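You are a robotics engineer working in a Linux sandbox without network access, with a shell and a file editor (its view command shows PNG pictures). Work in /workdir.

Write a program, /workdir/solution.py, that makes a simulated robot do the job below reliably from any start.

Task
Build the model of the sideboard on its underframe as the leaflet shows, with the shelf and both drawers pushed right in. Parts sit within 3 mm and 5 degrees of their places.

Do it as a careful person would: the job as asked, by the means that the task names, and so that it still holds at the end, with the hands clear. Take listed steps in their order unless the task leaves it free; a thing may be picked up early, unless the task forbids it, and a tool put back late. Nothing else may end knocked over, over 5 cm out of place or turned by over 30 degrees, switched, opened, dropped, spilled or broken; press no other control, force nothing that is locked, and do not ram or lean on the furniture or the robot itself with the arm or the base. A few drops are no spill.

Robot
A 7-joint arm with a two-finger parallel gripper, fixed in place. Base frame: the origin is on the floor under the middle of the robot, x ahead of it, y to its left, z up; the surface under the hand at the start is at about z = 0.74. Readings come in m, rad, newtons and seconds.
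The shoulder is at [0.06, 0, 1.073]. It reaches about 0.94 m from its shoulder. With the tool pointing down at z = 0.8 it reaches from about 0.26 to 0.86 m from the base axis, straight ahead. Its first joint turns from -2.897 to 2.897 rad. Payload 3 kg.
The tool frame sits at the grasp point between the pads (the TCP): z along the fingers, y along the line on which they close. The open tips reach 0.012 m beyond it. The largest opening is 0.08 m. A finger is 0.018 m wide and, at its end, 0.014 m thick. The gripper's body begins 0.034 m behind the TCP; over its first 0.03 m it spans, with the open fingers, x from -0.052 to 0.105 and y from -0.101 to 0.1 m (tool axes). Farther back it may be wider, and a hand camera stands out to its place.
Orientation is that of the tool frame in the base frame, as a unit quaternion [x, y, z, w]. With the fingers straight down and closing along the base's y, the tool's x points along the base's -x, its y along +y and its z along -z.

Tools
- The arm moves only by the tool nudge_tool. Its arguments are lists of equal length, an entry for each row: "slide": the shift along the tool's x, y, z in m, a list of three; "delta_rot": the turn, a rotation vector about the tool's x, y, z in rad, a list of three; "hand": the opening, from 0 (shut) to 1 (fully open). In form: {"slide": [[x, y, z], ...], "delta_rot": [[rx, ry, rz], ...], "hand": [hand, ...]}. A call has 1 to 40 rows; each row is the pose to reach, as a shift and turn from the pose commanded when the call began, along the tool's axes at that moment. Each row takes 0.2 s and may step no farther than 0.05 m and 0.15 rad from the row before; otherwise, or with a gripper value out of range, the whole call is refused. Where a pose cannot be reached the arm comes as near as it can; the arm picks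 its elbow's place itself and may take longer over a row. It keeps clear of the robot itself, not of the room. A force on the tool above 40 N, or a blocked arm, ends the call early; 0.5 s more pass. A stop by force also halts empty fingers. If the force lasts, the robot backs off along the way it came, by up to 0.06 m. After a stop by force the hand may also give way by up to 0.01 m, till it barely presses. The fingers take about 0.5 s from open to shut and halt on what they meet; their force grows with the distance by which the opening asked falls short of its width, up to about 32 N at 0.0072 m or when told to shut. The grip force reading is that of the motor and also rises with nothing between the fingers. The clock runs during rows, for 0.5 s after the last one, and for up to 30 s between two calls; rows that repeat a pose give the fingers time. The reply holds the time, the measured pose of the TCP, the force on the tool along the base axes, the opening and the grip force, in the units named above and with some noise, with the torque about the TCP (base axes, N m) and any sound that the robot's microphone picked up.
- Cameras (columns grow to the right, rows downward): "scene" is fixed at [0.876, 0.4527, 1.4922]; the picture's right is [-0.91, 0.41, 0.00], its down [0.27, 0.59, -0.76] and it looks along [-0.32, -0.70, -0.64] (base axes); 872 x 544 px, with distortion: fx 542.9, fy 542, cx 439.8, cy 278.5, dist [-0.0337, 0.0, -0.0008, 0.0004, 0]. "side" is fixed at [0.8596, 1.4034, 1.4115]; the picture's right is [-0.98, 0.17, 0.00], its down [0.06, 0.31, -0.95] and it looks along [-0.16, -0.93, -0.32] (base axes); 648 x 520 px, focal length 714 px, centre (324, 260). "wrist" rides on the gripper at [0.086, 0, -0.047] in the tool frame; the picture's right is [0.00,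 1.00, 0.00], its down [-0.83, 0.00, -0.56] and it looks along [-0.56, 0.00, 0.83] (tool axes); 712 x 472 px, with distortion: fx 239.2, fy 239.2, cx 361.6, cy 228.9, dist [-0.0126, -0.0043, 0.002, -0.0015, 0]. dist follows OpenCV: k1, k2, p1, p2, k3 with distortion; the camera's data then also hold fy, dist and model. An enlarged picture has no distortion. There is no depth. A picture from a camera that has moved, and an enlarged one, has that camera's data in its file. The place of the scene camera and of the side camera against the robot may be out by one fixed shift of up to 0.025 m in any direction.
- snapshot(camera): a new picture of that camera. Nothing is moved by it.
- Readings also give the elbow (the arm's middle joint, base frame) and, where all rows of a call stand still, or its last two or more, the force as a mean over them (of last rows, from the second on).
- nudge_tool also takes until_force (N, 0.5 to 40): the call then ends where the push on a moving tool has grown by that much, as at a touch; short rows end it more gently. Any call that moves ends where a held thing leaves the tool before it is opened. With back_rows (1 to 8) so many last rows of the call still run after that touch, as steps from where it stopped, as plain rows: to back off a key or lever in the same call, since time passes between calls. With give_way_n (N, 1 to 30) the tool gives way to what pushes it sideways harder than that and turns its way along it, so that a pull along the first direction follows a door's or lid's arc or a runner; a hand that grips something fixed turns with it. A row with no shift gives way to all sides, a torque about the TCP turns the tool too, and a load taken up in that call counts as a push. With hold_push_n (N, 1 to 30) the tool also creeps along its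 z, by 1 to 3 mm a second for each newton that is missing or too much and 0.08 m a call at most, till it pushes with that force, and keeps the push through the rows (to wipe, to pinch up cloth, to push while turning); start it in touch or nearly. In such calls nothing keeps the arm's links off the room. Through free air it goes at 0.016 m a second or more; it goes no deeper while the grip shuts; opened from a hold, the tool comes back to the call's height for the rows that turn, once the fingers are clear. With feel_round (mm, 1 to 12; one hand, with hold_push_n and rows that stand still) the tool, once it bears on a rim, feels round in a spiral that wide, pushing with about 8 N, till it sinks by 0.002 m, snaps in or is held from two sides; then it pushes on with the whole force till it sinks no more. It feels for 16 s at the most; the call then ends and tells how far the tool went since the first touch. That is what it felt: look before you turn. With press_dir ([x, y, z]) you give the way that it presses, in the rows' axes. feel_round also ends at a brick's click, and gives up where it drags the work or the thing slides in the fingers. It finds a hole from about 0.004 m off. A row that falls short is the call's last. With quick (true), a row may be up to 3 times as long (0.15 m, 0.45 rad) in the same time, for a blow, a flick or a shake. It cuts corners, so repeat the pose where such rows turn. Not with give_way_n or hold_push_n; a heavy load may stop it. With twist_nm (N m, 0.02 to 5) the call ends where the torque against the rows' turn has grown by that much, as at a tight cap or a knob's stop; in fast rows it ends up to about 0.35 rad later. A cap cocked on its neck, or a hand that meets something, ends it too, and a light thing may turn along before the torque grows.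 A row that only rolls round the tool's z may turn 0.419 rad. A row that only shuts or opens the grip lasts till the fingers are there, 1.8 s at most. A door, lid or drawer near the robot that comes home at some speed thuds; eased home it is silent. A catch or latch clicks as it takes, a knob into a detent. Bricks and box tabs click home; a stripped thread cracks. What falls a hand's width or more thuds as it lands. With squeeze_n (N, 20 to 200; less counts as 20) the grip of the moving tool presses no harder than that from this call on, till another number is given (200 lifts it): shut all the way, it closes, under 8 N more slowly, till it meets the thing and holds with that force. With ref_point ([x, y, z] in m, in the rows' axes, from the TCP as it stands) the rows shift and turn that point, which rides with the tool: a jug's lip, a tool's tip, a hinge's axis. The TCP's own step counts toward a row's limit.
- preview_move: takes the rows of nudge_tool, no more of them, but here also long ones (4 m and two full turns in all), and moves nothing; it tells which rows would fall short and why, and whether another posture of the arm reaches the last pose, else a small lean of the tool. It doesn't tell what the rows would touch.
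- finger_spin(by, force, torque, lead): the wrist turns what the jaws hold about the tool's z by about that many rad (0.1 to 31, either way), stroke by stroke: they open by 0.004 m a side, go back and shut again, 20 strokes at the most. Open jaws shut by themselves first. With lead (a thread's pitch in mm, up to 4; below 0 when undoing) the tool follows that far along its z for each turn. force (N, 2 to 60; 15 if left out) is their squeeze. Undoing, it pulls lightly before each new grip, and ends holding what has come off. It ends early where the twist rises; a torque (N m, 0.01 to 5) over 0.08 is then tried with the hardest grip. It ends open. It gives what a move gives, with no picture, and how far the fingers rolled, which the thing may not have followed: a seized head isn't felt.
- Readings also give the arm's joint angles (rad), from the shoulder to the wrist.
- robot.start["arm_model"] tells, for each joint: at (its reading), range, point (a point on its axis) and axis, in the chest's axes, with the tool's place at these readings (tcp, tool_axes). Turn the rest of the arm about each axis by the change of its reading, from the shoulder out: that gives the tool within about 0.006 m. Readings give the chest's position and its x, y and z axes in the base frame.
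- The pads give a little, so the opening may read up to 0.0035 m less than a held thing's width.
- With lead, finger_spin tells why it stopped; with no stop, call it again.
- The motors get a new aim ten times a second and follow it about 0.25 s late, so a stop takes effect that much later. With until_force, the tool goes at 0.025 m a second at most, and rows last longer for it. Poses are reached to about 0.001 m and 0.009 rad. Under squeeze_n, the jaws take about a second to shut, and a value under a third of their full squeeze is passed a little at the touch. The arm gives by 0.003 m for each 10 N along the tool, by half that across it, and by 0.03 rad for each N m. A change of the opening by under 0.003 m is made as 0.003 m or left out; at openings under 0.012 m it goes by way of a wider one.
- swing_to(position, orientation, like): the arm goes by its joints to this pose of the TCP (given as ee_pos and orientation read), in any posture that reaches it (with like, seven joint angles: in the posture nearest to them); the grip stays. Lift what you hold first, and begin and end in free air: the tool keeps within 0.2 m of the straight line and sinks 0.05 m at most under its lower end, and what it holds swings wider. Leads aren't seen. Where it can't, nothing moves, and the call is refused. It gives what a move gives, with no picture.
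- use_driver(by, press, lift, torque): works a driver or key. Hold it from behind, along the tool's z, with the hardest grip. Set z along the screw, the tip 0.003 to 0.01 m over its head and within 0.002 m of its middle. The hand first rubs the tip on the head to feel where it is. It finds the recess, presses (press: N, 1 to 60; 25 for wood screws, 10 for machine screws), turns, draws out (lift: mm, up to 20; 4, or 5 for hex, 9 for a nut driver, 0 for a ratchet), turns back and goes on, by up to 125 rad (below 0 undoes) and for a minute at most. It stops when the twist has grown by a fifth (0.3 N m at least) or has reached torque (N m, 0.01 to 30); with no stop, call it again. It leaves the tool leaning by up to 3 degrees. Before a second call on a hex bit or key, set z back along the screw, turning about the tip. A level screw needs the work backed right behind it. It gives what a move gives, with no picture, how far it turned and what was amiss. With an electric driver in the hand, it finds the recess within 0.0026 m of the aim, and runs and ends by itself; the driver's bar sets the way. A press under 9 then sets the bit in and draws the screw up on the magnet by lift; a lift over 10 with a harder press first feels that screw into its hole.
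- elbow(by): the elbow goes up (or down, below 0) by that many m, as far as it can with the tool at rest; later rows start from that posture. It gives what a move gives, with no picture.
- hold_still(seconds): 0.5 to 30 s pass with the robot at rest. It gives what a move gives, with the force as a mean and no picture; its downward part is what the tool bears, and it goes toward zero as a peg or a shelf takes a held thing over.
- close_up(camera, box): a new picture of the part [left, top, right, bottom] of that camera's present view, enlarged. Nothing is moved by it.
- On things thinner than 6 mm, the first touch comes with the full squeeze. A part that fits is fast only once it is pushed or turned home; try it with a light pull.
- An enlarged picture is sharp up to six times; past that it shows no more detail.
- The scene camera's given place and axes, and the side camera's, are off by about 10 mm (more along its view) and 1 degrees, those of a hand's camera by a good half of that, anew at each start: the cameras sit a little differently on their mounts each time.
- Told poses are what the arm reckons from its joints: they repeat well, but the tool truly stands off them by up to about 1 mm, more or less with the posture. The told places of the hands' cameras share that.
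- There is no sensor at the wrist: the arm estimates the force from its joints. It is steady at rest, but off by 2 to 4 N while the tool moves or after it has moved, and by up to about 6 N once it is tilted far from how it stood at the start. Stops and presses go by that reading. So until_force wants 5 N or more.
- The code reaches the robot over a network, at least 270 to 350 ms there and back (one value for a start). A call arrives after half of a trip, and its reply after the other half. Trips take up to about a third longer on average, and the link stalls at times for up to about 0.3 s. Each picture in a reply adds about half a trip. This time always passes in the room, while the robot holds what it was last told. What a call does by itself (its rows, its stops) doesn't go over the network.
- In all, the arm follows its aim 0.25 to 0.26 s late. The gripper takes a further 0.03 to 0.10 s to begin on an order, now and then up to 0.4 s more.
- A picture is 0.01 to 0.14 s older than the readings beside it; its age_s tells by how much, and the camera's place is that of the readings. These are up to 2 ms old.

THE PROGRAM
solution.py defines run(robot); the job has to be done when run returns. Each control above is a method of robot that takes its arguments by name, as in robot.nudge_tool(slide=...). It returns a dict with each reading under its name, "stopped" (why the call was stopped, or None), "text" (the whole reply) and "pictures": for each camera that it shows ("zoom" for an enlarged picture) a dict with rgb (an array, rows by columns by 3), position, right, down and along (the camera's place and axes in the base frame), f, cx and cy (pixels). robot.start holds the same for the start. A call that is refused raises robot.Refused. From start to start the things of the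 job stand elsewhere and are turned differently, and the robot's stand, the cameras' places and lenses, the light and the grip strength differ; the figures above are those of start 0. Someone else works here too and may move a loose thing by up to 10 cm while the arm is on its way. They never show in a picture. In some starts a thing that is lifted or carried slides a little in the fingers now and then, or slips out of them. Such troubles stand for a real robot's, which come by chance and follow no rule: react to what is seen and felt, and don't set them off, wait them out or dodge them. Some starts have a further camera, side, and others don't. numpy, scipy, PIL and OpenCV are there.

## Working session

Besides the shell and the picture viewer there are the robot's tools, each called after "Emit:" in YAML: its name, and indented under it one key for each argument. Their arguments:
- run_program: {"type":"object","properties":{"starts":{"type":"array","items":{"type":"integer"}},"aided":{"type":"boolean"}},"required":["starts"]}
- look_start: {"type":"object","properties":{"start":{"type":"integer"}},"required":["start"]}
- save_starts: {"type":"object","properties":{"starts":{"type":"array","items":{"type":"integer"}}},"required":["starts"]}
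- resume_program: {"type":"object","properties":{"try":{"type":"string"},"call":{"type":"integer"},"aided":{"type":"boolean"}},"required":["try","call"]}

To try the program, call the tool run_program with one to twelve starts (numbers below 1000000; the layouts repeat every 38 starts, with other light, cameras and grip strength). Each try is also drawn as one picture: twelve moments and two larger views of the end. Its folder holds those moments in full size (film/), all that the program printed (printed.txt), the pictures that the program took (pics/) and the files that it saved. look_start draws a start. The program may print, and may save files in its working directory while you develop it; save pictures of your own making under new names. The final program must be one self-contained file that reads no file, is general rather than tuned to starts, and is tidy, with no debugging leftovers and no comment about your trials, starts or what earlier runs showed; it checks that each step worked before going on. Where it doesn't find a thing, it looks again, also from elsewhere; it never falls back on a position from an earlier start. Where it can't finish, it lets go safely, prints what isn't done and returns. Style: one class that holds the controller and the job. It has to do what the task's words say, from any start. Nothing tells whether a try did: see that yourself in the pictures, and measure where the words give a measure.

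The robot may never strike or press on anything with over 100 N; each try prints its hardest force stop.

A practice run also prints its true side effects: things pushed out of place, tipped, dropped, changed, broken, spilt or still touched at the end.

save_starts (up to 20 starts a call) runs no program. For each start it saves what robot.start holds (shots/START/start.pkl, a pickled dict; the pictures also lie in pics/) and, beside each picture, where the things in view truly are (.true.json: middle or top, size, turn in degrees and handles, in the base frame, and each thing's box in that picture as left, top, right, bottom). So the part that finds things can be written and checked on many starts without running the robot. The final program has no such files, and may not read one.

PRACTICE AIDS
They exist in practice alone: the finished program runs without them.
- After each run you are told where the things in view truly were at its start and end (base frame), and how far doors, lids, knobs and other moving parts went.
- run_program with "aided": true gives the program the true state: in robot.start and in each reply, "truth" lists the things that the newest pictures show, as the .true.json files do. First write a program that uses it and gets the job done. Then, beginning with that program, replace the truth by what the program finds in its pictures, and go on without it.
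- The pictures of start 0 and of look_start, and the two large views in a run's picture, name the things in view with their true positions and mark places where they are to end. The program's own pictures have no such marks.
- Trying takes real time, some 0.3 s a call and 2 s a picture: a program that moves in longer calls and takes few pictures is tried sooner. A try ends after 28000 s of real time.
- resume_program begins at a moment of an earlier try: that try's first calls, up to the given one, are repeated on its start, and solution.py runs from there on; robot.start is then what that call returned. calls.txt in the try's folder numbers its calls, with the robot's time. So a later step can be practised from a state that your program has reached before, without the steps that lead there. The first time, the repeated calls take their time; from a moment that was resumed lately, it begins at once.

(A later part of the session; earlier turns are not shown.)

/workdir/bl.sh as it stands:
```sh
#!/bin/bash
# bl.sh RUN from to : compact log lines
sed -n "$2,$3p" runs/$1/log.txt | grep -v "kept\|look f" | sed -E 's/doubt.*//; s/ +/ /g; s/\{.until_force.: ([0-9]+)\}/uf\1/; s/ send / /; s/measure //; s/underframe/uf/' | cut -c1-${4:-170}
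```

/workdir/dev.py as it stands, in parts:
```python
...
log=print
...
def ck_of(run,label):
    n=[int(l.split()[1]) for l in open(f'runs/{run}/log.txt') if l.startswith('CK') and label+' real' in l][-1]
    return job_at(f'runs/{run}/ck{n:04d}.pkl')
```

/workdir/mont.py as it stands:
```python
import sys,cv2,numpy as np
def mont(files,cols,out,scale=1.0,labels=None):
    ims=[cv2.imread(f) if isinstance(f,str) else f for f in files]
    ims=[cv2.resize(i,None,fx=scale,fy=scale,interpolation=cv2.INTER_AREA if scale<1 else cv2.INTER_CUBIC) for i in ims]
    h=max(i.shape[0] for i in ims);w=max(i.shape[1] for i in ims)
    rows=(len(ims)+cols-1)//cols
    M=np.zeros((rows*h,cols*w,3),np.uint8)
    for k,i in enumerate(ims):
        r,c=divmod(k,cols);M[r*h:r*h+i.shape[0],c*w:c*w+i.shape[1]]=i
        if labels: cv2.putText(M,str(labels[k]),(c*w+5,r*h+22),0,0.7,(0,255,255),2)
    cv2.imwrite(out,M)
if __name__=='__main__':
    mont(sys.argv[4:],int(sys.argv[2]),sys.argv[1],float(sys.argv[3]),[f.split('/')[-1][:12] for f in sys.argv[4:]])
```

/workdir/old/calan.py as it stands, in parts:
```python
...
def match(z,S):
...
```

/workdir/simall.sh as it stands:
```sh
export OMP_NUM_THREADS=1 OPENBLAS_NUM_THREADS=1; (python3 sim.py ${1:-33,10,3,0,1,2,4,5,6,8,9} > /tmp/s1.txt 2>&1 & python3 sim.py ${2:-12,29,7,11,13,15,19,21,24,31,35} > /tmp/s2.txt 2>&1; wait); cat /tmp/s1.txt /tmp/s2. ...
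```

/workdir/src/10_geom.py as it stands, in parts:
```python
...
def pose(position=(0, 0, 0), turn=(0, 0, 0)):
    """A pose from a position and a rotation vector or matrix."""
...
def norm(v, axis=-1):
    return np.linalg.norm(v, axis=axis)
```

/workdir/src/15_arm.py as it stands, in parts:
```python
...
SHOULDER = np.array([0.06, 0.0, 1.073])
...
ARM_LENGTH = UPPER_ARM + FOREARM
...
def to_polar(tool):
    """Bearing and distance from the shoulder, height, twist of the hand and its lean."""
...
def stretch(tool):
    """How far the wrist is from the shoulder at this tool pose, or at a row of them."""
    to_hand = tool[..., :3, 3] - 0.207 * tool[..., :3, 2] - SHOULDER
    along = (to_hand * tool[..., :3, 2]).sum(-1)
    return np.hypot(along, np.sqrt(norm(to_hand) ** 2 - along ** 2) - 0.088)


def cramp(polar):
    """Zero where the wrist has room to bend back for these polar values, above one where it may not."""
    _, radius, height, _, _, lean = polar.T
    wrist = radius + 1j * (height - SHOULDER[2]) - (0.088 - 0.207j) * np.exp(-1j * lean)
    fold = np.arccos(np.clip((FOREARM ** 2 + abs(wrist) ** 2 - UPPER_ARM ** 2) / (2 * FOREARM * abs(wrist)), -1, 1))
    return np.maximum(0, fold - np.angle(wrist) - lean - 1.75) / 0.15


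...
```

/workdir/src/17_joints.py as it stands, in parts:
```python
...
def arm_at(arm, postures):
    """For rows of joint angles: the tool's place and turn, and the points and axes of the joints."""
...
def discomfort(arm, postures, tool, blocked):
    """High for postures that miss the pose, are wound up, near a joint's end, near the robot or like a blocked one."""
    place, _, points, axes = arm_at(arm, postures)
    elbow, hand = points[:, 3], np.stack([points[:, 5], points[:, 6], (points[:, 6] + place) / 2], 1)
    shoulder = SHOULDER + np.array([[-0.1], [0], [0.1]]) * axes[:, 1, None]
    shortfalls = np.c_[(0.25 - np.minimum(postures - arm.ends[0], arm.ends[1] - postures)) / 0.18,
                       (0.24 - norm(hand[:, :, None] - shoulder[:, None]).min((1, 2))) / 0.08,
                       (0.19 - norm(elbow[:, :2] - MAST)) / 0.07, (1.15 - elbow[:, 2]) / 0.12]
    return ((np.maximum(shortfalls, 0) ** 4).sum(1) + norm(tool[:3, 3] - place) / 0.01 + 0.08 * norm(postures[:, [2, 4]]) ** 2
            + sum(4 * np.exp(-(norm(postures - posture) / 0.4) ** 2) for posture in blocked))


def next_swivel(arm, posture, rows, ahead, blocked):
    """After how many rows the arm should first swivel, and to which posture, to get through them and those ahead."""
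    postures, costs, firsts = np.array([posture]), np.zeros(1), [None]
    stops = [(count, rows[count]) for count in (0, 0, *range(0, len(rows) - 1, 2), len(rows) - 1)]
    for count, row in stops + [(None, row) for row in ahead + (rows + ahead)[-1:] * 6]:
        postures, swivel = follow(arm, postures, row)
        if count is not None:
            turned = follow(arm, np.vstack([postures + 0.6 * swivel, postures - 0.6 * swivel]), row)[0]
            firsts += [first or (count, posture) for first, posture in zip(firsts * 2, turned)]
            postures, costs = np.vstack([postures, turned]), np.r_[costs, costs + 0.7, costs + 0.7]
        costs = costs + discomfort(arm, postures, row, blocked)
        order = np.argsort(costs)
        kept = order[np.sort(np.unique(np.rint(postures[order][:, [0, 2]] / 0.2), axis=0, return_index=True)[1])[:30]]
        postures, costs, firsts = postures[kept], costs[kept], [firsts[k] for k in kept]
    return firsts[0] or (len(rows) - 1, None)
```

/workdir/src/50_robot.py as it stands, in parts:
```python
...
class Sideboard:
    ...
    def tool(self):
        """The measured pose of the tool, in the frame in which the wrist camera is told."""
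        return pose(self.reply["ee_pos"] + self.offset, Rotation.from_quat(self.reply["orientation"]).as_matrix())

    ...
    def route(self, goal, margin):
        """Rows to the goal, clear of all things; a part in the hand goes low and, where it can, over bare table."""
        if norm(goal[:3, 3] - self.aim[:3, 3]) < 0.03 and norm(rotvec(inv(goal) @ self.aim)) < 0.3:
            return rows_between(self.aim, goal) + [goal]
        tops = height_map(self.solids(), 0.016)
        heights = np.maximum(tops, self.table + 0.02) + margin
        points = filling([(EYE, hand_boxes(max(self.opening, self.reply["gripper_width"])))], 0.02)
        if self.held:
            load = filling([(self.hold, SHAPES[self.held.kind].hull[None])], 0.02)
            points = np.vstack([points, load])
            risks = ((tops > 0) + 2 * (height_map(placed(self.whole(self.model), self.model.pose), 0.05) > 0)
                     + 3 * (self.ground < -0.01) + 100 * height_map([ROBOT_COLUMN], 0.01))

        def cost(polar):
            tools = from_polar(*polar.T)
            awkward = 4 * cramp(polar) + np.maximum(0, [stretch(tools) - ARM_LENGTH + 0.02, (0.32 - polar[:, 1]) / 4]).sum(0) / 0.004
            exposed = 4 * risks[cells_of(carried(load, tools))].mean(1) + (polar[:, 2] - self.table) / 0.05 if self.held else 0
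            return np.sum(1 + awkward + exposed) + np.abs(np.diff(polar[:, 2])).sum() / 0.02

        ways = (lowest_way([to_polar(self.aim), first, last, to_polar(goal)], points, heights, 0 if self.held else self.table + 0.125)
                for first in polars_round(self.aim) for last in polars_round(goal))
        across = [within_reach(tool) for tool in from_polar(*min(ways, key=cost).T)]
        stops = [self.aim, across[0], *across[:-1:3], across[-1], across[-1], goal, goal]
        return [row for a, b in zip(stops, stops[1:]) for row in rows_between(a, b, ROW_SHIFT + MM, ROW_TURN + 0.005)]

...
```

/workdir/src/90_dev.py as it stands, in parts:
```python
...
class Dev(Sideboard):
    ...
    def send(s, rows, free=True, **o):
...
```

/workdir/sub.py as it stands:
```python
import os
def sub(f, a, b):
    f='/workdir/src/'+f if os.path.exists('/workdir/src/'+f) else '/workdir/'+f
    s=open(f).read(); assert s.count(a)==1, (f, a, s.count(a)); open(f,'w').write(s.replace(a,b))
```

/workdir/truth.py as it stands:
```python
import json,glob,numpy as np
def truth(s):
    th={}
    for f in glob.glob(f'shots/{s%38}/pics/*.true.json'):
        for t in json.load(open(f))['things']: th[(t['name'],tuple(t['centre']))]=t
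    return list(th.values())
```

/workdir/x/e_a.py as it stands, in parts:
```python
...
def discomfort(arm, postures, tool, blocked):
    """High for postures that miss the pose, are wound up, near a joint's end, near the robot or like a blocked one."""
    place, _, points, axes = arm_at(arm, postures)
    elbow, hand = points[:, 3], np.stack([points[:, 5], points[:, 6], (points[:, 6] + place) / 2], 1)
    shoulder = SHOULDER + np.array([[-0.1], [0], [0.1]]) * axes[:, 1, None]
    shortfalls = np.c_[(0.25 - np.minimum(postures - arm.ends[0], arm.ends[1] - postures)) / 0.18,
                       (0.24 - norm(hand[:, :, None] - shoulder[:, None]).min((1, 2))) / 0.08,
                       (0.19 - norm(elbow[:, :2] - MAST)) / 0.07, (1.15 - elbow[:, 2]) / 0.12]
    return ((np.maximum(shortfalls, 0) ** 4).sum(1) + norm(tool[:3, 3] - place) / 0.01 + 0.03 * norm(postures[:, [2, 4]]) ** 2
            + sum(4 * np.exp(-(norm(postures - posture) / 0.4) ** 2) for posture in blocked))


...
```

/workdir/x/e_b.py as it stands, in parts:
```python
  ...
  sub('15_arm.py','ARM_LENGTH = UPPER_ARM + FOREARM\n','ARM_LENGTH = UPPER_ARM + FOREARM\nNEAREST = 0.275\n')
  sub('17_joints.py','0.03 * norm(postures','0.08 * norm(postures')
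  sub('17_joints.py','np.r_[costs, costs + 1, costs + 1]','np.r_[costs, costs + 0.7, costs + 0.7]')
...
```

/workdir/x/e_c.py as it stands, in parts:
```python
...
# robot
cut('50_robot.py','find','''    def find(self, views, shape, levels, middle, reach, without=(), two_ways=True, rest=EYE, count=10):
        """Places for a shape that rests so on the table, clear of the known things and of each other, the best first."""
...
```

View /workdir/runs/029_start1/film.png

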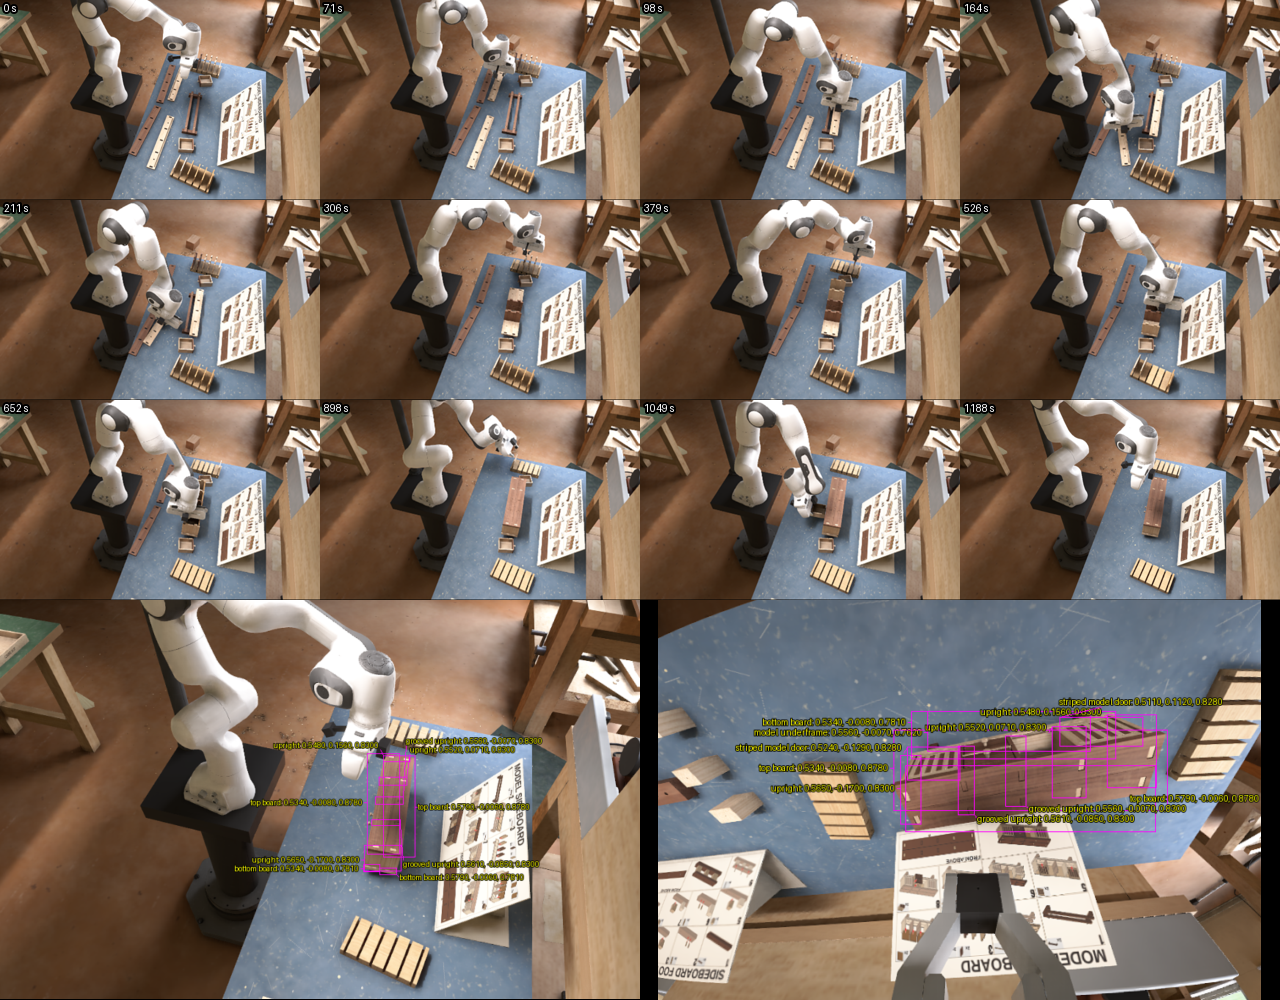

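```bash
cd /workdir; n=$(grep -n "STEP 15" runs/029_start1/log.txt | cut -d: -f1); ./bl.sh 029_start1 $((n+12)) $((n+135)) 175 | grep -v "^ *{" | sed -E 's/ F\[[^]]*\]//; s/err \[[^]]*\]//' | cut -c1-150
```

```text
 hold sup 0.86 w691 d(tool) [-0.27 0.49 -0.21 | -1.5 0.4 0.5] 
 372 t766 n23  q0.4,0.2,0.2,2.7,-0.1,0.3,-0.4 w74.2 
 373 t768 n7 uf8  q0.4,0.2,0.1,2.7,-0.1,0.2,-0.3 w74.2 stopped in row 6: the force on the tool changed by as much as was as
 374 t772 n17  q0.4,0.3,0.1,2.7,-0.2,0.1,-0.3 w74.2 
 375 t774 n6  q0.3,0.1,0.2,2.7,-0.1,0.3,-0.4 w74.2 
 hold sup 0.82 w507 d(tool) [-0.38 0.01 -0.41 | -0.0 -12.9 -0.1] 
CK 376 shelf level real 1273
 swivel [-0.06 0.18 0.53 2.72 -0.33 0.28 -0.19] [-0.03 0.18 0.51 2.72 -0.32 0.28 -0.2 ] [0.09 -0.28 -0.40 | -1.3 -1.8 2.3] 
 swivel [-0.4 0.25 0.82 2.7 -0.59 0.32 -0.01] [-0.41 0.25 0.83 2.7 -0.59 0.32 -0.01] [0.36 0.36 0.10 | -0.8 -2.7 0.9] 
 swivel [-0.7 0.4 1.07 2.66 -0.91 0.44 0.21] [-0.68 0.37 1.05 2.67 -0.87 0.41 0.18] [0.50 0.03 -0.00 | -2.7 0.8 1.8] 
 380 t781 n2  q-1.2,0.3,1.6,2.7,-0.6,0.5,0.0 w74.2 
 swivel [-1.17 0.44 1.58 2.68 -0.81 0.63 0.14] [-1.17 0.43 1.58 2.69 -0.81 0.62 0.14] [0.35 0.40 0.81 | 0.2 -0.4 1.6] 
 382 t784 n2  q-1.4,0.5,1.7,2.8,-0.8,0.6,0.2 w74.2 
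 swivel [-1.29 0.76 1.61 2.72 -1.14 0.87 0.34] [-1.29 0.74 1.62 2.72 -1.11 0.85 0.33] [0.44 0.35 0.00 | -4.7 2.6 -2.1] 
 384 t788 n6  q-1.3,0.1,1.5,3.0,-0.5,0.2,-0.1 w74.2 [-179.25 -158.36 51.06 | 514.2 1212.0 -678.0] stopped in row 5
NOTE swivel refused [-1.25 0.19 1.38 2.95 -0.91 0.23 0.2 ]
NOTE swivel refused [-1.25 0.19 1.38 2.95 -0.91 0.23 0.2 ]
 swivel [-1.35 0.04 1.64 3.01 -0.29 0.13 -0.23] [-1.32 0.05 1.6 3. -0.36 0.14 -0.18] [0.43 0.01 0.10 | -0.8 1.8 -0.0] 
 swivel [-1.45 0.03 1.77 3.01 -0.21 0.13 -0.29] [-1.35 0.04 1.65 3.01 -0.29 0.13 -0.23] [-0.36 0.06 0.00 | 0.0 0.0 0.0] 
 swivel [-1.65 0.01 2. 3.01 -0.12 0.13 -0.35] [-1.4 0.03 1.72 3.01 -0.23 0.13 -0.27] [0.00 0.00 0.10 | 0.0 0.0 0.0] 
 swivel [-1.75 0.01 2.1 3.01 -0.09 0.13 -0.36] [-1.41 0.03 1.73 3.01 -0.22 0.13 -0.28] [0.00 0.00 0.00 | 0.0 0.0 0.0] 
 swivel [-1.76 0.01 2.12 3.01 -0.09 0.13 -0.37] [-1.41 0.03 1.73 3.01 -0.22 0.13 -0.28] [-0.07 0.07 0.00 | 0.0 0.0 0.0] 
 swivel [-1.76 0.01 2.12 3.01 -0.09 0.13 -0.37] [-1.45 0.02 1.78 3.01 -0.19 0.13 -0.3 ] [0.07 -0.07 -0.00 | 0.0 0.0 0.0] 
 swivel [-1.82 0.01 2.18 3.01 -0.08 0.12 -0.37] [-1.45 0.02 1.78 3.01 -0.19 0.13 -0.3 ] [-0.07 0.07 0.00 | 0.0 0.0 0.0] 
 swivel [-1.28 0.05 1.55 3. -0.38 0.14 -0.17] [-1.29 0.06 1.55 3. -0.42 0.14 -0.14] [0.21 -0.07 -0.20 | 0.0 0.0 0.0] 
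NOTE swivel refused [-1.24 0.15 1.39 2.96 -0.79 0.2 0.12]
NOTE swivel refused [-1.24 0.15 1.39 2.96 -0.79 0.2 0.12]
NOTE swivel refused [-1.24 0.15 1.39 2.96 -0.79 0.2 0.12]
 swivel [-1.41 0.03 1.72 3.01 -0.24 0.13 -0.26] [-1.33 0.04 1.61 3. -0.34 0.13 -0.2 ] [0.07 -0.07 0.10 | 0.0 0.0 0.0] 
LOST stopped in row 1: the held thing left the tool; the commanded pose is now the measured one
CK 394 lost real 1324
 395 t808 n1  q-1.9,0.3,2.0,3.0,-0.8,0.4,0.1 w80.0 
 396 t810 n5  q-2.0,0.7,2.2,3.0,-0.8,0.8,0.1 w80.0 
NOTE swivel refused [-1.81 0.96 1.97 2.93 -1.06 1.04 0.3 ]
 swivel [-2.29 0.57 2.54 3. -0.51 0.68 -0.08] [-2.24 0.59 2.48 3. -0.56 0.69 -0.05] [0.41 0.46 0.23 | 0.0 0.0 0.9] 
 398 t814 n9  q-2.4,0.9,2.4,2.8,-0.6,1.2,-0.0 w80.0 
 swivel [-2.07 1.13 2.21 2.75 -0.83 1.39 0.2 ] [-2.06 1.15 2.21 2.74 -0.84 1.41 0.21] [-0.35 -0.57 -0.34 | 0.5 -1.9 -0.3] 
 401 t820 n11  q-1.7,0.8,2.2,2.6,-0.7,1.2,0.6 w80.0 
 403 t823 n11  q-1.6,0.9,2.4,2.8,-0.6,1.2,1.0 w80.0 
NOTE seek shelf 0.94 [390.51 164.89 742.91 | 1750.1 739.9 -1750.3]
MOUNT shelf effort 21.89 polar [ 0.38 0.3 0.75 0.42 0.32 -0.72]
NOTE near effort 0.09 [-9.80 0.00 62.50 | 0.0 1570.8 0.0] [ 0.45 0.35 0.75 0.35 -0. 0. ]
 405 t828 n12  q-1.1,0.5,1.3,2.8,-1.1,0.5,0.4 w80.0 
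 locate shelf sup 0.75 n105 d [0.09 -0.45 0.11 | -0.9 -0.8 0.2]
 407 t830 n4  q-0.8,0.6,0.9,2.7,-1.4,0.5,0.6 w80.0 
 408 t831 n4 uf9  q-0.8,0.6,0.9,2.7,-1.5,0.5,0.7 w80.0 
 409 t833 n1  q-0.8,0.6,0.9,2.7,-1.5,0.5,0.7 w74.0 
 410 t835 n6  q-1.0,0.5,1.2,2.7,-1.2,0.5,0.5 w74.0 [-125.57 -215.58 53.88 | -1742.6 760.7 1737.1] 
 hold sup 0.90 w1173 d(tool) [0.22 0.47 0.21 | 1.4 1.1 -3.0] 
 swivel [-0.71 0.28 0.94 2.79 -0.9 0.29 0.29] [-0.68 0.27 0.92 2.79 -0.87 0.28 0.27] [-0.02 0.21 -0.50 | 2.3 0.0 3.4] 
 swivel [-0.34 0.18 0.64 2.83 -0.56 0.2 0.05] [-0.37 0.18 0.67 2.83 -0.58 0.2 0.07] [-0.56 -0.43 -0.30 | 0.0 -0.0 -2.6] 
 swivel [ 0. 0.14 0.37 2.85 -0.3 0.17 -0.14] [ 0.01 0.14 0.36 2.85 -0.31 0.17 -0.13] [-0.01 0.42 0.40 | 1.1 2.6 -0.0] 
 swivel [ 0.4 0.13 0.04 2.85 -0.05 0.16 -0.31] [ 0.37 0.13 0.06 2.85 -0.08 0.16 -0.29] [0.00 -0.28 0.10 | 2.6 -1.1 0.0] 
 416 t845 n8  q0.5,0.3,0.2,2.6,-0.2,0.3,-0.4 w74.0 
 swivel [ 0.85 0.26 -0.11 2.64 0.11 0.25 -0.62] [ 0.81 0.26 -0.07 2.63 0.09 0.25 -0.61] [-0.08 -0.25 0.19 | -1.7 0.6 2.4] 
 418 t852 n22  q0.2,0.3,0.3,2.7,-0.4,0.2,-2.8 w74.0 
 hold sup 0.92 w1171 d(tool) [0.05 0.14 0.02 | 0.7 1.9 -0.9] 
 420 t854 n3  q0.2,0.4,0.2,2.6,-0.5,0.2,-2.7 w74.0 
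 421 t856 n5 uf7  q0.3,0.4,0.2,2.6,-0.5,0.2,-2.7 w74.0 
 422 t857 n1  q0.3,0.4,0.2,2.6,-0.5,0.2,-2.7 w80.0 
 423 t859 n6  q0.0,0.2,0.5,2.7,-0.3,0.3,-3.0 w80.0 
MOUNT shelf effort 21.66 polar [ 0.58 0.4 0.75 0. -0. -0.79]
NOTE near effort 0.08 [-12.70 0.00 62.50 | 0.0 2356.2 0.0] [0.58 0.45 0.76 0. 0. 0.79]
 425 t867 n30  q0.4,0.6,0.2,1.9,-0.1,1.4,0.1 w80.0 
 locate shelf sup 0.99 n80 d [0.06 0.50 0.26 | 0.3 -0.3 5.1]
 427 t870 n5  q0.4,0.7,0.2,1.9,-0.1,1.3,0.1 w80.0 
 428 t871 n4 uf9  q0.4,0.7,0.2,1.9,-0.1,1.3,0.1 w80.0 
 429 t873 n1  q0.4,0.7,0.2,1.9,-0.1,1.3,0.1 w74.0 
 430 t875 n6  q0.4,0.6,0.2,1.9,-0.1,1.4,0.1 w74.0 
 hold sup 0.98 w720 d(tool) [-0.49 0.37 -0.01 | -3.1 -0.7 2.6] 
 432 t878 n6  q0.5,0.5,0.2,2.1,-0.2,1.1,0.4 w74.0 
 swivel [ 0.89 0.46 -0.23 2.07 -0.02 1.11 0.24] [ 0.87 0.46 -0.21 2.08 -0.02 1.11 0.25] [-0.19 -0.23 -0.29 | -6.9 3.6 5.8] 
 434 t882 n6  q1.2,0.3,-0.4,2.3,-0.6,0.5,1.2 w74.0 
 swivel [ 1.57 0.42 -0.77 2.31 -0.3 0.49 0.99] [ 1.58 0.41 -0.78 2.31 -0.3 0.48 0.99] [-0.31 -0.04 -0.38 | -0.1 -0.7 -4.6] 
 436 t886 n7  q2.0,0.8,-1.1,2.4,-0.4,0.0,1.6 w74.0 
 hold sup 0.89 w638 d(tool) [-0.27 0.02 0.20 | 2.2 -0.1 1.3] 
 locate upright rack sup 0.96 n303 d [1.23 1.52 0.37 | 0.5 -2.2 -1.3]
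 438 t887 n1  q2.0,0.8,-1.1,2.3,-0.4,0.0,1.6 w74.0 
 439 t889 n3 uf9  q1.9,0.9,-1.1,2.3,-0.4,-0.0,1.7 w74.0 
 440 t890 n2  q1.9,0.9,-1.1,2.3,-0.4,-0.0,1.7 w74.0 
 441 t892 n4  q1.9,0.9,-1.1,2.3,-0.4,-0.0,1.7 w74.0 
 TAP shelf rim 22.0 at 0.0 0.0 left -2.9
 442 t895 n11 uf8  q1.9,0.9,-1.0,2.3,-0.3,-0.0,1.7 w74.0 
 LEFT 0.6
 443 t896 n1  q1.9,0.9,-1.0,2.3,-0.3,-0.0,1.7 w80.0 
 444 t898 n6  q2.0,0.8,-1.2,2.4,-0.4,0.1,1.6 w80.0 
MOUNT shelf effort 0.07 polar [ 0.76 0.59 0.82 2.28 -0.59 -0.51]
 446 t906 n29  q1.6,0.4,-0.8,2.2,-1.2,0.4,-1.0 w80.0 
 locate upright rack sup 0.72 n762 d [-1.29 -1.01 -0.05 | -1.9 -0.3 1.2]
 shelf sup 0.49 n78 d [0.21 0.12 0.09 | -0.1 58.8 -0.6] 
 448 t908 n4  q1.5,0.6,-0.8,2.2,-1.2,0.3,-1.0 w80.0 
 449 t910 n8 uf9  q1.5,0.6,-0.8,2.2,-1.2,0.2,-0.9 w80.0 
 450 t912 n1  q1.5,0.6,-0.8,2.2,-1.2,0.2,-0.9 w74.4 
 451 t914 n6  q1.5,0.5,-0.7,2.2,-1.2,0.3,-1.0 w74.4 
 hold sup 0.90 w736 d(tool) [-0.34 0.41 -0.12 | -2.2 0.6 1.0] 
 453 t921 n26  q1.2,0.2,-0.6,2.7,0.3,0.3,-0.6 w74.4 
 454 t924 n7 uf8  q1.1,0.3,-0.4,2.6,0.5,0.3,-0.8 w74.4 
 455 t928 n17  q1.0,0.4,-0.3,2.7,0.6,0.2,-0.9 w74.4 
 456 t930 n6  q1.2,0.2,-0.5,2.7,0.3,0.3,-0.7 w74.4 
 hold sup 0.86 w538 d(tool) [-4.57 0.02 -1.56 | 1.2 48.6 -0.6] 
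```

```bash
cd /workdir; cat > x/a1.py <<'EOF'
exec(open('dev.py').read())
j=ck_of('029_start1','done 14')
arm=j.arm
print(arm.ends)
for q in ([-1.32,0.05,1.6,3.,-0.36,0.14,-0.18],[-1.25,0.19,1.38,2.95,-0.91,0.23,0.2],[-1.81,0.96,1.97,2.93,-1.06,1.04,0.3],[-2.24,0.59,2.48,3.,-0.56,0.69,-0.05],[0.37,0.13,0.06,2.85,-0.08,0.16,-0.29]):
    pl,tu,P,A=arm_at(arm,np.array([q])); T=pose(pl[0],tu.as_matrix()[0])
    bar=norm(np.stack([P[0,5],P[0,6],(P[0,6]+pl[0])/2])[:,None]-(SHOULDER+np.array([[-.1],[0],[.1]])*A[0,1])).min()
    print(to_polar(T),'stretch %.3f cramp %.2f bar %.3f'%(stretch(T),cramp(to_polar(T)),bar),P[0,3],discomfort(arm,np.array([q]),T,[]))
import re
for l in open('runs/029_start1/log.txt'):
    m=re.match(r' *(\d+) t\d+ send.* q(\S+) w',l)
    if m and int(m[1])>457 and int(m[1])%4==0:
        q=[float(a) for a in m[2].split(',')]
        pl,tu,P,A=arm_at(arm,np.array([q])); T=pose(pl[0],tu.as_matrix()[0])
        bar=norm(np.stack([P[0,5],P[0,6],(P[0,6]+pl[0])/2])[:,None]-(SHOULDER+np.array([[-.1],[0],[.1]])*A[0,1])).min()
        if stretch(T)<0.3: print(m[1],q,to_polar(T),'stretch %.3f cramp %.2f bar %.3f'%(stretch(T),cramp(to_polar(T)),bar))
EOF
python3 x/a1.py; grep -E "refused|reach|blocked" runs/029_start1/log.txt | tail -n +8 | cut -c1-220
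```

```text
[[-2.86 -1.73 -2.86  0.1  -2.86 -0.58 -3.65]
 [ 2.86  1.73  2.86  3.04  2.86  3.12  2.08]]
[ 0.39  0.31  0.81  0.43 -0.   -0.01] stretch 0.221 cramp 0.00 bar 0.130 [0.14 0.01 1.39] [5.81]
[ 0.39  0.3   0.81  0.43  0.   -0.01] stretch 0.219 cramp 0.00 bar 0.147 [ 0.16 -0.05  1.38] [2.72]
[ 0.38  0.3   0.92  0.43  0.   -0.02] stretch 0.219 cramp 0.00 bar 0.162 [ 0.08 -0.25  1.28] [1.69]
[ 0.39  0.3   0.92  0.43  0.   -0.02] stretch 0.216 cramp 0.00 bar 0.183 [ 0.02 -0.13  1.37] [2.73]
[ 0.45  0.35  0.8   0.35 -0.01 -0.  ] stretch 0.273 cramp 0.00 bar 0.273 [0.17 0.05 1.38] [0.02]
464 [1.9, 0.4, -1.3, 2.9, 1.5, 0.3, -1.4] [ 0.19  0.31  0.82  0.37 -0.03 -0.13] stretch 0.204 cramp 0.00 bar 0.165
468 [1.1, 0.2, -1.0, 2.7, 1.9, 0.2, -1.8] [-0.11  0.39  0.84  0.18  0.12 -0.37] stretch 0.242 cramp 0.00 bar 0.243
476 [1.1, 0.3, -1.1, 2.7, 2.0, 0.2, -1.9] [-0.27  0.38  0.84  0.26  0.04 -0.38] stretch 0.236 cramp 0.00 bar 0.237
488 [1.1, 0.3, -1.0, 2.6, 2.0, 0.3, -1.8] [-0.07  0.43  0.85  0.1   0.14 -0.47] stretch 0.274 cramp 0.00 bar 0.274
512 [0.0, 0.6, -0.5, 2.8, 0.1, -0.5, 0.7] [-0.7   0.4   0.75 -0.48 -0.22 -0.38] stretch 0.289 cramp 1.11 bar 0.257
516 [1.0, -0.1, -1.2, 2.7, 1.6, -0.3, -1.1] [-0.52  0.42  0.92 -0.27 -0.07 -0.5 ] stretch 0.242 cramp 0.00 bar 0.231
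528 [0.2, 0.3, -0.2, 2.5, 2.5, 0.1, -2.5] [-0.13  0.41  0.8   0.16  0.07 -0.42] stretch 0.269 cramp 0.65 bar 0.376
536 [0.2, 0.2, -0.3, 2.5, 2.7, 0.2, -2.8] [-0.17  0.44  0.84  0.21  0.09 -0.62] stretch 0.275 cramp 1.75 bar 0.366
540 [0.2, 0.3, -0.3, 2.5, 2.7, 0.2, -2.7] [-0.19  0.42  0.8   0.14  0.07 -0.53] stretch 0.275 cramp 1.72 bar 0.366
544 [0.2, 0.3, -0.3, 2.5, 2.7, 0.2, -2.7] [-0.19  0.42  0.8   0.14  0.07 -0.53] stretch 0.275 cramp 1.72 bar 0.366
568 [-1.7, 0.6, 1.1, 2.7, 1.0, -0.4, -1.5] [-0.68  0.42  0.8   0.38  0.16 -0.35] stretch 0.285 cramp 0.00 bar 0.237
580 [-1.0, 0.2, 1.1, 2.7, 1.2, -0.2, -1.2] [-0.1   0.44  0.87  0.12  0.06 -0.41] stretch 0.276 cramp 0.00 bar 0.237
584 [-0.9, -0.0, 0.9, 2.9, 0.7, 0.0, -0.7] [-0.15  0.37  0.85  0.15  0.04 -0.24] stretch 0.243 cramp 0.00 bar 0.191
NOTE swivel refused [-1.81  0.96  1.97  2.93 -1.06  1.04  0.3 ]
```

```bash
cd /workdir; python3 - <<'EOF'
from sub import sub
sub('17_joints.py','(0.24 - norm(hand[:, :, None] - shoulder[:, None]).min((1, 2))) / 0.08','(0.23 - norm(hand[:, :, None] - shoulder[:, None]).min((1, 2))) / 0.05')
sub('17_joints.py','sum(4 * np.exp(','sum(10 * np.exp(')
sub('50_robot.py','''np.maximum(0, [stretch(tools) - ARM_LENGTH + 0.02, (0.32 - polar[:, 1]) / 4]).sum(0) / 0.004''','''np.maximum(0, [stretch(tools) - ARM_LENGTH + 0.02, 0.26 - stretch(tools)]).sum(0) / 0.004''')
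sub('50_robot.py','self.model.pose), 0.05) > 0)','self.model.pose), 0.03) > 0)')
EOF
bash simall.sh 33,10,0,2,18,22 29,7,1,4,16,20 | cut -c1-900
```

```text
33 rows 2187 swivels 47 t 23 [wide panel, drawer]  13:lim q4@T>take=-.061 13:lim q4@take=-.100 13:lim q4@T>sight=-.062 15:lim q4@T>sight=.025 16:lim q4@T>sight=-.007 17:lim q7@T>take=-.189 17:reach@T>take=-.008 17:lim q7@T>set_down=-.149 17:lim q4@T>sight=.032 17:lim q4@slide_in=.046
10 rows 2092 swivels 31 t 19 [drawer, drawer]  13:lim q4@T>take=-.013 13:lim q4@take=.004 13:lim q4@T>sight=.006 15:reach@T>view_model=-.013 16:room@T>take=-.001 16:HAND@take=-.001 16:room@T>set_down=.006 16:reach@T>take=-.014 16:lim q4@T>sight=-.096 16:reach@T>sight=-.003 16:bar@T>sight=.140
0 rows 2340 swivels 36 t 22 [upright, upright, drawer, drawer]  13:lim q4@T>take=.038 15:lim q4@T>sight=.039 15:lim q4@T>push_home=-.036 15:reach@T>push_home=-.019 17:lim q1@T>take=-.346 17:lim q1@take=-.329 17:lim q1@T>set_down=-.345 17:bar@T>sight=.142 17:bar@slide_in=.159
2 rows 2276 swivels 8 t 20 [upright, wide panel]  16:room@T>sight=-.000
18 rows 2143 swivels 22 t 20 [wide panel, drawer]  16:room@T>take=.001 16:HAND@take=.000 16:room@T>set_down=.006
22 rows 2280 swivels 16 t 22 [narrow panel, wide panel, drawer]  9:lim q7@T>take=.041 10:lim q7@T>take=-.008 13:lim q4@T>take=-.007 13:lim q4@take=.010 13:lim q4@T>sight=.012 16:room@T>take=.008 16:lim q6@T>sight=.008 16:lim q6@slide_in=.018 16:lim q6@T>push_home=-.116 16:lim q6@push_home=-.098
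29 rows 2116 swivels 42 t 21 [drawer, drawer]  15:reach@T>push_home=-.133 15:lim q7@T>push_home=-.648 16:lim q4@T>sight=-.024 16:lim q6@T>sight=-.152 16:lim q6@slide_in=-.139 16:lim q6@let_go=.026 16:lim q4@let_go=.001 16:lim q4@T>push_home=-.001 16:lim q6@T>push_home=-.298 16:lim q6@push_home=-.277 16:lim q6@T>view_model=-.081 16:lim q4@T>view_model=-.052 16:reach@T>view_model=-.035 17:room@T>take=.004 17:room@T>set_down=.008 17:bar@T>sight=.142
7 rows 2088 swivels 25 t 20 [drawer]  15:reach@T>push_home=-.012 16:lim q4@T>sight=.030 16:reach@T>view_model=-.036 17:room@T>set_down=.004 17:reach@T>sight=-.002 17:lim q4@T>sight=.029
1 rows 2159 swivels 17 t 21 [drawer, drawer]  15:room@T>level_shelf=.008 15:room@T>sight=.008 15:reach@T>push_home=-.027 16:lim q5@T>sight=-.056 16:bar@T>view_model=.163 16:reach@T>view_model=-.081
4 rows 2414 swivels 10 t 22 [upright, upright, wide panel, drawer, drawer]  16:lim q6@T>push_home=.025 16:lim q6@push_home=.049
16 done 17 rows 1785 swivels 12 t 15 [drawer] Stopped: the hand has no room to take the drawer. Not done: upper draw 16:lim q4@T>sight=-.012 16:reach@T>sight=-.056 16:lim q6@T>sight=.023 16:lim q6@slide_in=.034 16:lim q6@T>push_home=-.106 16:lim q6@push_home=-.089 16:reach@T>view_model=-.041
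20 rows 2132 swivels 7 t 20 [wide panel, drawer]  16:room@T>take=.005
```

```bash
cd /workdir; python3 - <<'EOF'
from sub import sub
sub('17_joints.py','arm.ends[1] - postures)) / 0.18','arm.ends[1] - postures)) / 0.15')
sub('17_joints.py','0.08 * norm(postures[:, [2, 4]]) ** 2','0.03 * norm(postures[:, [2, 4]]) ** 2')
sub('17_joints.py','for count in (0, 0, *range(0, len(rows) - 1, 2), len(rows) - 1)]','for count in [0] * 8 + list(range(2, len(rows) - 1, 2)) + [len(rows) - 1] * 2]')
sub('17_joints.py','[:, [0, 2]] / 0.2), axis=0, return_index=True)[1])[:30]]','[:, [0, 2, 4]] / 0.3), axis=0, return_index=True)[1])[:60]]')
sub('17_joints.py','norm(tool[:3, 3] - place) / 0.01','norm(tool[:3, 3] - place) / 0.003')
EOF
bash simall.sh 33,10,0,2,18,22 29,7,1,4,16,20 | cut -c1-900
```

```text
33 done 17 rows 2025 swivels 123 t 41 [wide panel, drawer] Stopped: the arm doesnt get to where it has to be. Not done: upper dr 13:bar@T>take=.139 13:bar@take=.139 13:lim q4@take=.048 13:bar@T>sight=.141 15:lim q4@T>sight=.037 16:lim q4@T>sight=.006 17:room@T>set_down=-.014
10 rows 2093 swivels 61 t 26 [drawer, drawer]  13:bar@T>take=.155 13:bar@take=.163 13:bar@T>sight=.166 15:reach@T>push_home=-.004 16:room@T>take=-.001 16:HAND@take=-.001 16:room@T>set_down=.006 16:reach@T>take=-.006
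0 rows 2338 swivels 43 t 27 [upright, upright, drawer, drawer]  15:lim q4@T>sight=.034 15:lim q7@T>sight=.045 15:reach@T>push_home=-.003 17:reach@let_go=-.029
2 rows 2276 swivels 6 t 23 [upright, wide panel]  16:room@T>sight=-.000
18 rows 2143 swivels 10 t 22 [wide panel, drawer]  16:room@T>take=.001 16:HAND@take=.000 16:room@T>set_down=.006
22 rows 2280 swivels 17 t 25 [narrow panel, wide panel, drawer]  13:bar@T>take=.157 13:bar@take=.167 13:bar@T>sight=.167 16:room@T>take=.008
29 rows 2110 swivels 75 t 28 [drawer, drawer]  15:reach@push_home=-.010 15:lim q7@push_home=-.544 15:reach@T>view_model=-.002 16:lim q4@T>sight=-.024 16:lim q6@T>sight=-.153 16:bar@T>sight=.162 16:lim q6@slide_in=-.140 16:lim q6@let_go=.026 16:lim q4@let_go=.001 16:lim q4@T>push_home=-.000 16:lim q6@T>push_home=-.299 16:lim q6@push_home=-.278 16:lim q6@T>view_model=-.082 16:lim q4@T>view_model=-.053 16:reach@T>view_model=-.038 17:room@T>take=.004 17:room@T>set_down=.008 17:bar@T>sight=.141
7 rows 2088 swivels 22 t 23 [drawer]  15:reach@T>push_home=-.013 16:lim q4@T>sight=.046 16:reach@T>view_model=-.040 17:room@T>set_down=.004 17:lim q4@T>sight=.039
1 rows 2159 swivels 24 t 24 [drawer, drawer]  15:room@T>level_shelf=.008 15:room@T>sight=.008 15:reach@T>push_home=-.031 16:lim q5@T>sight=.018 16:bar@T>view_model=.154 16:reach@T>view_model=-.089
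4 rows 2413 swivels 5 t 24 [upright, upright, wide panel, drawer, drawer]  16:lim q6@T>push_home=.034 16:lim q6@push_home=.050
16 done 17 rows 1785 swivels 6 t 18 [drawer] Stopped: the hand has no room to take the drawer. Not done: upper draw 16:reach@T>sight=-.005
20 rows 2132 swivels 2 t 22 [wide panel, drawer]  16:room@T>take=.005
```

```bash
cd /workdir; export OMP_NUM_THREADS=1; python3 sim.py 29 15 16 2>&1 | cut -c1-130 | sed -n '9,200p' | grep -v "^1. \(take\|set_down\|let_go\|level\)" | sed -E 's/ +/ /g' | awk '/swivel/{s=s" "$0; c++; last=$0; next} {if(c) print "   "c"x", last; c=0; print}' | head -60;  python3 sim.py 33 17 2>&1 | cut -c1-130 | sed -E 's/ +/ /g' | tail -45 | head -24
```

```text
   1x  swivel [ 0.23 0.38 0.54 2.41 -0.46 0.44 0.76]
15 T>sight 2 polar [ 0.83 0.49 0.82 -0.43 0. -0. ] q [ 0.23 0.38 0.54 2.41 -0.46 0.44 0.76]
   1x  swivel [-0.09 0.5 0.83 2.38 -0.77 0.54 0.97]
15 T>sight 2 polar [ 0.77 0.44 0.81 -0.43 0. -0. ] q [-0.2 0.4 0.84 2.55 -0.77 0.43 0.98]
   1x  swivel [-0.47 0.6 1.08 2.51 -1.07 0.61 1.17]
15 T>sight 13 polar [ 0.17 0.32 0.83 -0.19 -0.06 -0.29] q [-0.97 0.07 0.86 2.81 -2.02 0.03 1.92]
15 slide_in 5 polar [ 0.16 0.34 0.83 -0.18 -0.05 -0.29] q [-0.95 0.11 0.83 2.79 -1.89 0.05 1.77]
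15 slide_in 2 polar [ 0.16 0.34 0.83 -0.18 -0.05 -0.29] q [-0.94 0.12 0.83 2.78 -1.87 0.06 1.74]
15 slide_in 5 polar [ 0.16 0.35 0.83 -0.17 -0.05 -0.29] q [-0.94 0.13 0.82 2.77 -1.83 0.06 1.7 ]
15 slide_in 13 polar [ 0.13 0.4 0.83 -0.15 -0.05 -0.29] q [-0.9 0.23 0.79 2.68 -1.61 0.13 1.46]
   30x  swivel [ 0.74 -0. -0.83 2.85 -1.18 -0.02 1.12]
15 push_home 3 polar [ 0.15 0.36 0.83 -0.17 -0.07 -0.41] q [ 0.07 0.11 -0.04 2.63 -2.57 0.03 2.62]
15 push_home 9 polar [ 0.14 0.38 0.83 -0.16 -0.07 -0.41] q [ 0.09 0.15 -0.07 2.58 -2.53 0.01 2.57]
15 push_home 4 polar [ 0.14 0.39 0.83 -0.16 -0.07 -0.41] q [ 0.1 0.17 -0.08 2.56 -2.52 0. 2.56]
15 push_home 4 polar [ 0.14 0.39 0.83 -0.15 -0.06 -0.41] q [ 0.1 0.18 -0.09 2.54 -2.51 -0. 2.54]
15 push_home 4 polar [ 0.13 0.4 0.83 -0.15 -0.06 -0.41] q [ 0.11 0.19 -0.1 2.52 -2.49 -0.01 2.53]
15 push_home 4 polar [ 0.13 0.4 0.83 -0.15 -0.06 -0.41] q [ 0.12 0.2 -0.12 2.51 -2.48 -0.02 2.51]
15 push_home 3 polar [ 0.13 0.4 0.83 -0.15 -0.06 -0.41] q [ 0.11 0.19 -0.1 2.52 -2.49 -0.01 2.53]
15 push_home 3 polar [ 0.14 0.38 0.83 -0.16 -0.07 -0.41] q [ 0.08 0.15 -0.06 2.59 -2.54 0.01 2.58]
   4x  swivel [-1.42 0.43 1.28 2.74 -2.05 0.36 1.77]
15 T>view_model 2 polar [ 0.14 0.38 0.92 -0.16 -0.07 -0.41] q [-2.25 0.39 2.14 2.88 -1.43 0.27 1.24]
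   1x  swivel [-2.65 0.27 2.55 2.91 -1.26 0.11 1.13]
15 T>view_model 8 polar [ 0.12 0.45 0.93 -0.14 -0. -0. ] q [-1.99 0.13 2.09 2.56 -0.19 0.65 0.27]
   1x  swivel [-1.72 0.26 1.81 2.55 -0.4 0.69 0.42]
16 T>take 4 polar [ 0.18 0.49 0.92 -0.14 -0. -0. ] q [-1.01 0.2 1.18 2.41 -0.3 0.68 0.35]
   1x  swivel [-0.83 0.14 1. 2.41 -0.19 0.66 0.27]
16 T>take 14 polar [ 0.48 0.73 0.84 0.2 0. -0. ] q [-0.05 1. 0.75 1.39 -0.73 1.03 0.16]
16 T>set_down 16 polar [ 0.86 0.54 0.81 -0.38 0. 0. ] q [ 0.01 0.64 0.81 2.18 -0.8 0.65 0.92]
   3x  swivel [ 0.98 0.36 -0.11 2.25 0.08 0.53 0.33]
16 T>take 9 polar [ 0.91 0.49 0.85 -0.43 -0.2 -0.44] q [ 1.88 0.47 -1.04 2.6 -0.84 -0.24 1.36]
   2x  swivel [ 1.7 0.45 -0.69 2.66 0.02 -0.27 0.62]
16 T>sight 6 polar [ 0.8 0.38 0.82 -0.43 -0.2 -0.44] q [ 1.78 0.38 -0.79 2.95 0.1 -0.46 0.61]
   1x  swivel [ 1.52 0.32 -0.47 2.93 0.38 -0.48 0.35]
16 T>sight 6 polar [ 0.36 0.33 0.82 -0.26 -0.13 -0.47] q [ 1.12 0.31 -0.6 3.1 0.07 -0.65 0.41]
   1x  swivel [ 0.76 0.27 -0.21 3.09 0.26 -0.67 0.23]
16 T>sight 6 polar [ 0.18 0.31 0.82 -0.19 -0.09 -0.48] q [ 0.61 0.27 -0.3 3.14 0.13 -0.73 0.24]
16 slide_in 5 polar [ 0.16 0.33 0.82 -0.18 -0.09 -0.48] q [ 0.6 0.27 -0.31 3.1 0.12 -0.68 0.22]
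16 slide_in 2 polar [ 0.16 0.34 0.82 -0.18 -0.09 -0.48] q [ 0.59 0.27 -0.31 3.09 0.11 -0.67 0.22]
16 slide_in 5 polar [ 0.16 0.34 0.82 -0.18 -0.09 -0.48] q [ 0.59 0.27 -0.32 3.07 0.11 -0.66 0.22]
16 slide_in 14 polar [ 0.14 0.39 0.82 -0.15 -0.08 -0.48] q [ 0.54 0.29 -0.33 2.94 0.05 -0.55 0.21]
   1x  swivel [ 0.24 0.13 0.05 3.03 0.31 -0.51 -0. ]
16 T>push_home 4 polar [ 0.16 0.34 0.85 -0.18 -0.1 -0.57] q [ 0.25 0.21 0.07 3.11 0.29 -0.74 0.06]
   1x  swivel [ 0.65 0.22 -0.35 3.11 0.17 -0.73 0.19]
16 T>push_home 2 polar [ 0.16 0.34 0.81 -0.18 -0.1 -0.57] q [ 0.61 0.44 -0.32 3.05 0.08 -0.87 0.3 ]
16 push_home 2 polar [ 0.15 0.35 0.81 -0.17 -0.1 -0.57] q [ 0.6 0.44 -0.33 3.03 0.07 -0.85 0.3 ]
16 push_home 10 polar [ 0.14 0.37 0.81 -0.16 -0.09 -0.57] q [ 0.59 0.43 -0.34 2.98 0.05 -0.8 0.28]
16 push_home 4 polar [ 0.14 0.38 0.81 -0.16 -0.09 -0.57] q [ 0.58 0.43 -0.34 2.97 0.05 -0.79 0.28]
16 push_home 4 polar [ 0.14 0.39 0.81 -0.16 -0.09 -0.57] q [ 0.58 0.43 -0.35 2.95 0.04 -0.77 0.28]
16 push_home 4 polar [ 0.14 0.39 0.81 -0.15 -0.09 -0.57] q [ 0.57 0.43 -0.35 2.93 0.03 -0.75 0.28]
16 push_home 3 polar [ 0.14 0.39 0.81 -0.16 -0.09 -0.57] q [ 0.58 0.43 -0.35 2.95 0.04 -0.77 0.28]
16 push_home 3 polar [ 0.15 0.36 0.81 -0.17 -0.1 -0.57] q [ 0.59 0.43 -0.34 3. 0.06 -0.82 0.29]
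16 T>view_model 4 polar [ 0.14 0.38 0.92 -0.16 -0.08 -0.45] q [-0.06 -0.22 0.55 3.03 0.69 -0.13 -0.2 ]
   2x  swivel [-0.53 -0.27 1.02 2.89 1.3 -0. -0.77]
16 T>view_model 2 polar [ 0.13 0.42 0.92 -0.15 -0.03 -0.2 ] q [-0.96 -0.42 1.24 2.74 0.81 0.47 -0.4 ]
   1x  swivel [-0.78 -0.3 1.03 2.77 0.56 0.38 -0.23]
16 T>view_model 5 polar [ 0.12 0.45 0.93 -0.14 -0. -0. ] q [-1.04 -0.17 1.18 2.56 0.25 0.66 -0.05]
 swivel [-1.77 -0.56 2.1 2.45 0.36 0.66 1.99]
 swivel [-1.58 -0.81 1.95 2.42 0.72 0.8 1.73]
 swivel [-1.77 -0.56 2.1 2.45 0.36 0.66 1.99]
 swivel [-1.58 -0.81 1.95 2.42 0.72 0.8 1.73]
 swivel [-1.77 -0.56 2.1 2.45 0.36 0.66 1.99]
 swivel [-1.58 -0.81 1.95 2.42 0.72 0.8 1.73]
 swivel [-1.77 -0.56 2.1 2.45 0.36 0.66 1.99]
 swivel [-1.58 -0.81 1.95 2.42 0.72 0.8 1.73]
 swivel [-1.77 -0.56 2.1 2.45 0.36 0.66 1.99]
 swivel [-1.58 -0.81 1.95 2.42 0.72 0.8 1.73]
 swivel [-1.77 -0.56 2.1 2.45 0.36 0.66 1.99]
 swivel [-1.58 -0.81 1.95 2.42 0.72 0.8 1.73]
 swivel [-1.77 -0.56 2.1 2.45 0.36 0.66 1.99]
 swivel [-1.58 -0.81 1.95 2.42 0.72 0.8 1.73]
 swivel [-1.77 -0.56 2.1 2.45 0.36 0.66 1.99]
 swivel [-1.58 -0.81 1.95 2.42 0.72 0.8 1.73]
 swivel [-1.77 -0.56 2.1 2.45 0.35 0.66 1.99]
 swivel [-1.58 -0.81 1.95 2.42 0.72 0.8 1.73]
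 swivel [-1.77 -0.56 2.1 2.45 0.35 0.66 1.99]
 swivel [-1.58 -0.81 1.95 2.42 0.72 0.8 1.73]
 swivel [-1.77 -0.56 2.1 2.45 0.35 0.66 1.99]
 swivel [-1.58 -0.81 1.95 2.42 0.72 0.8 1.73]
 swivel [-1.77 -0.56 2.1 2.45 0.35 0.66 1.99]
 swivel [-1.58 -0.81 1.95 2.42 0.72 0.8 1.73]
```

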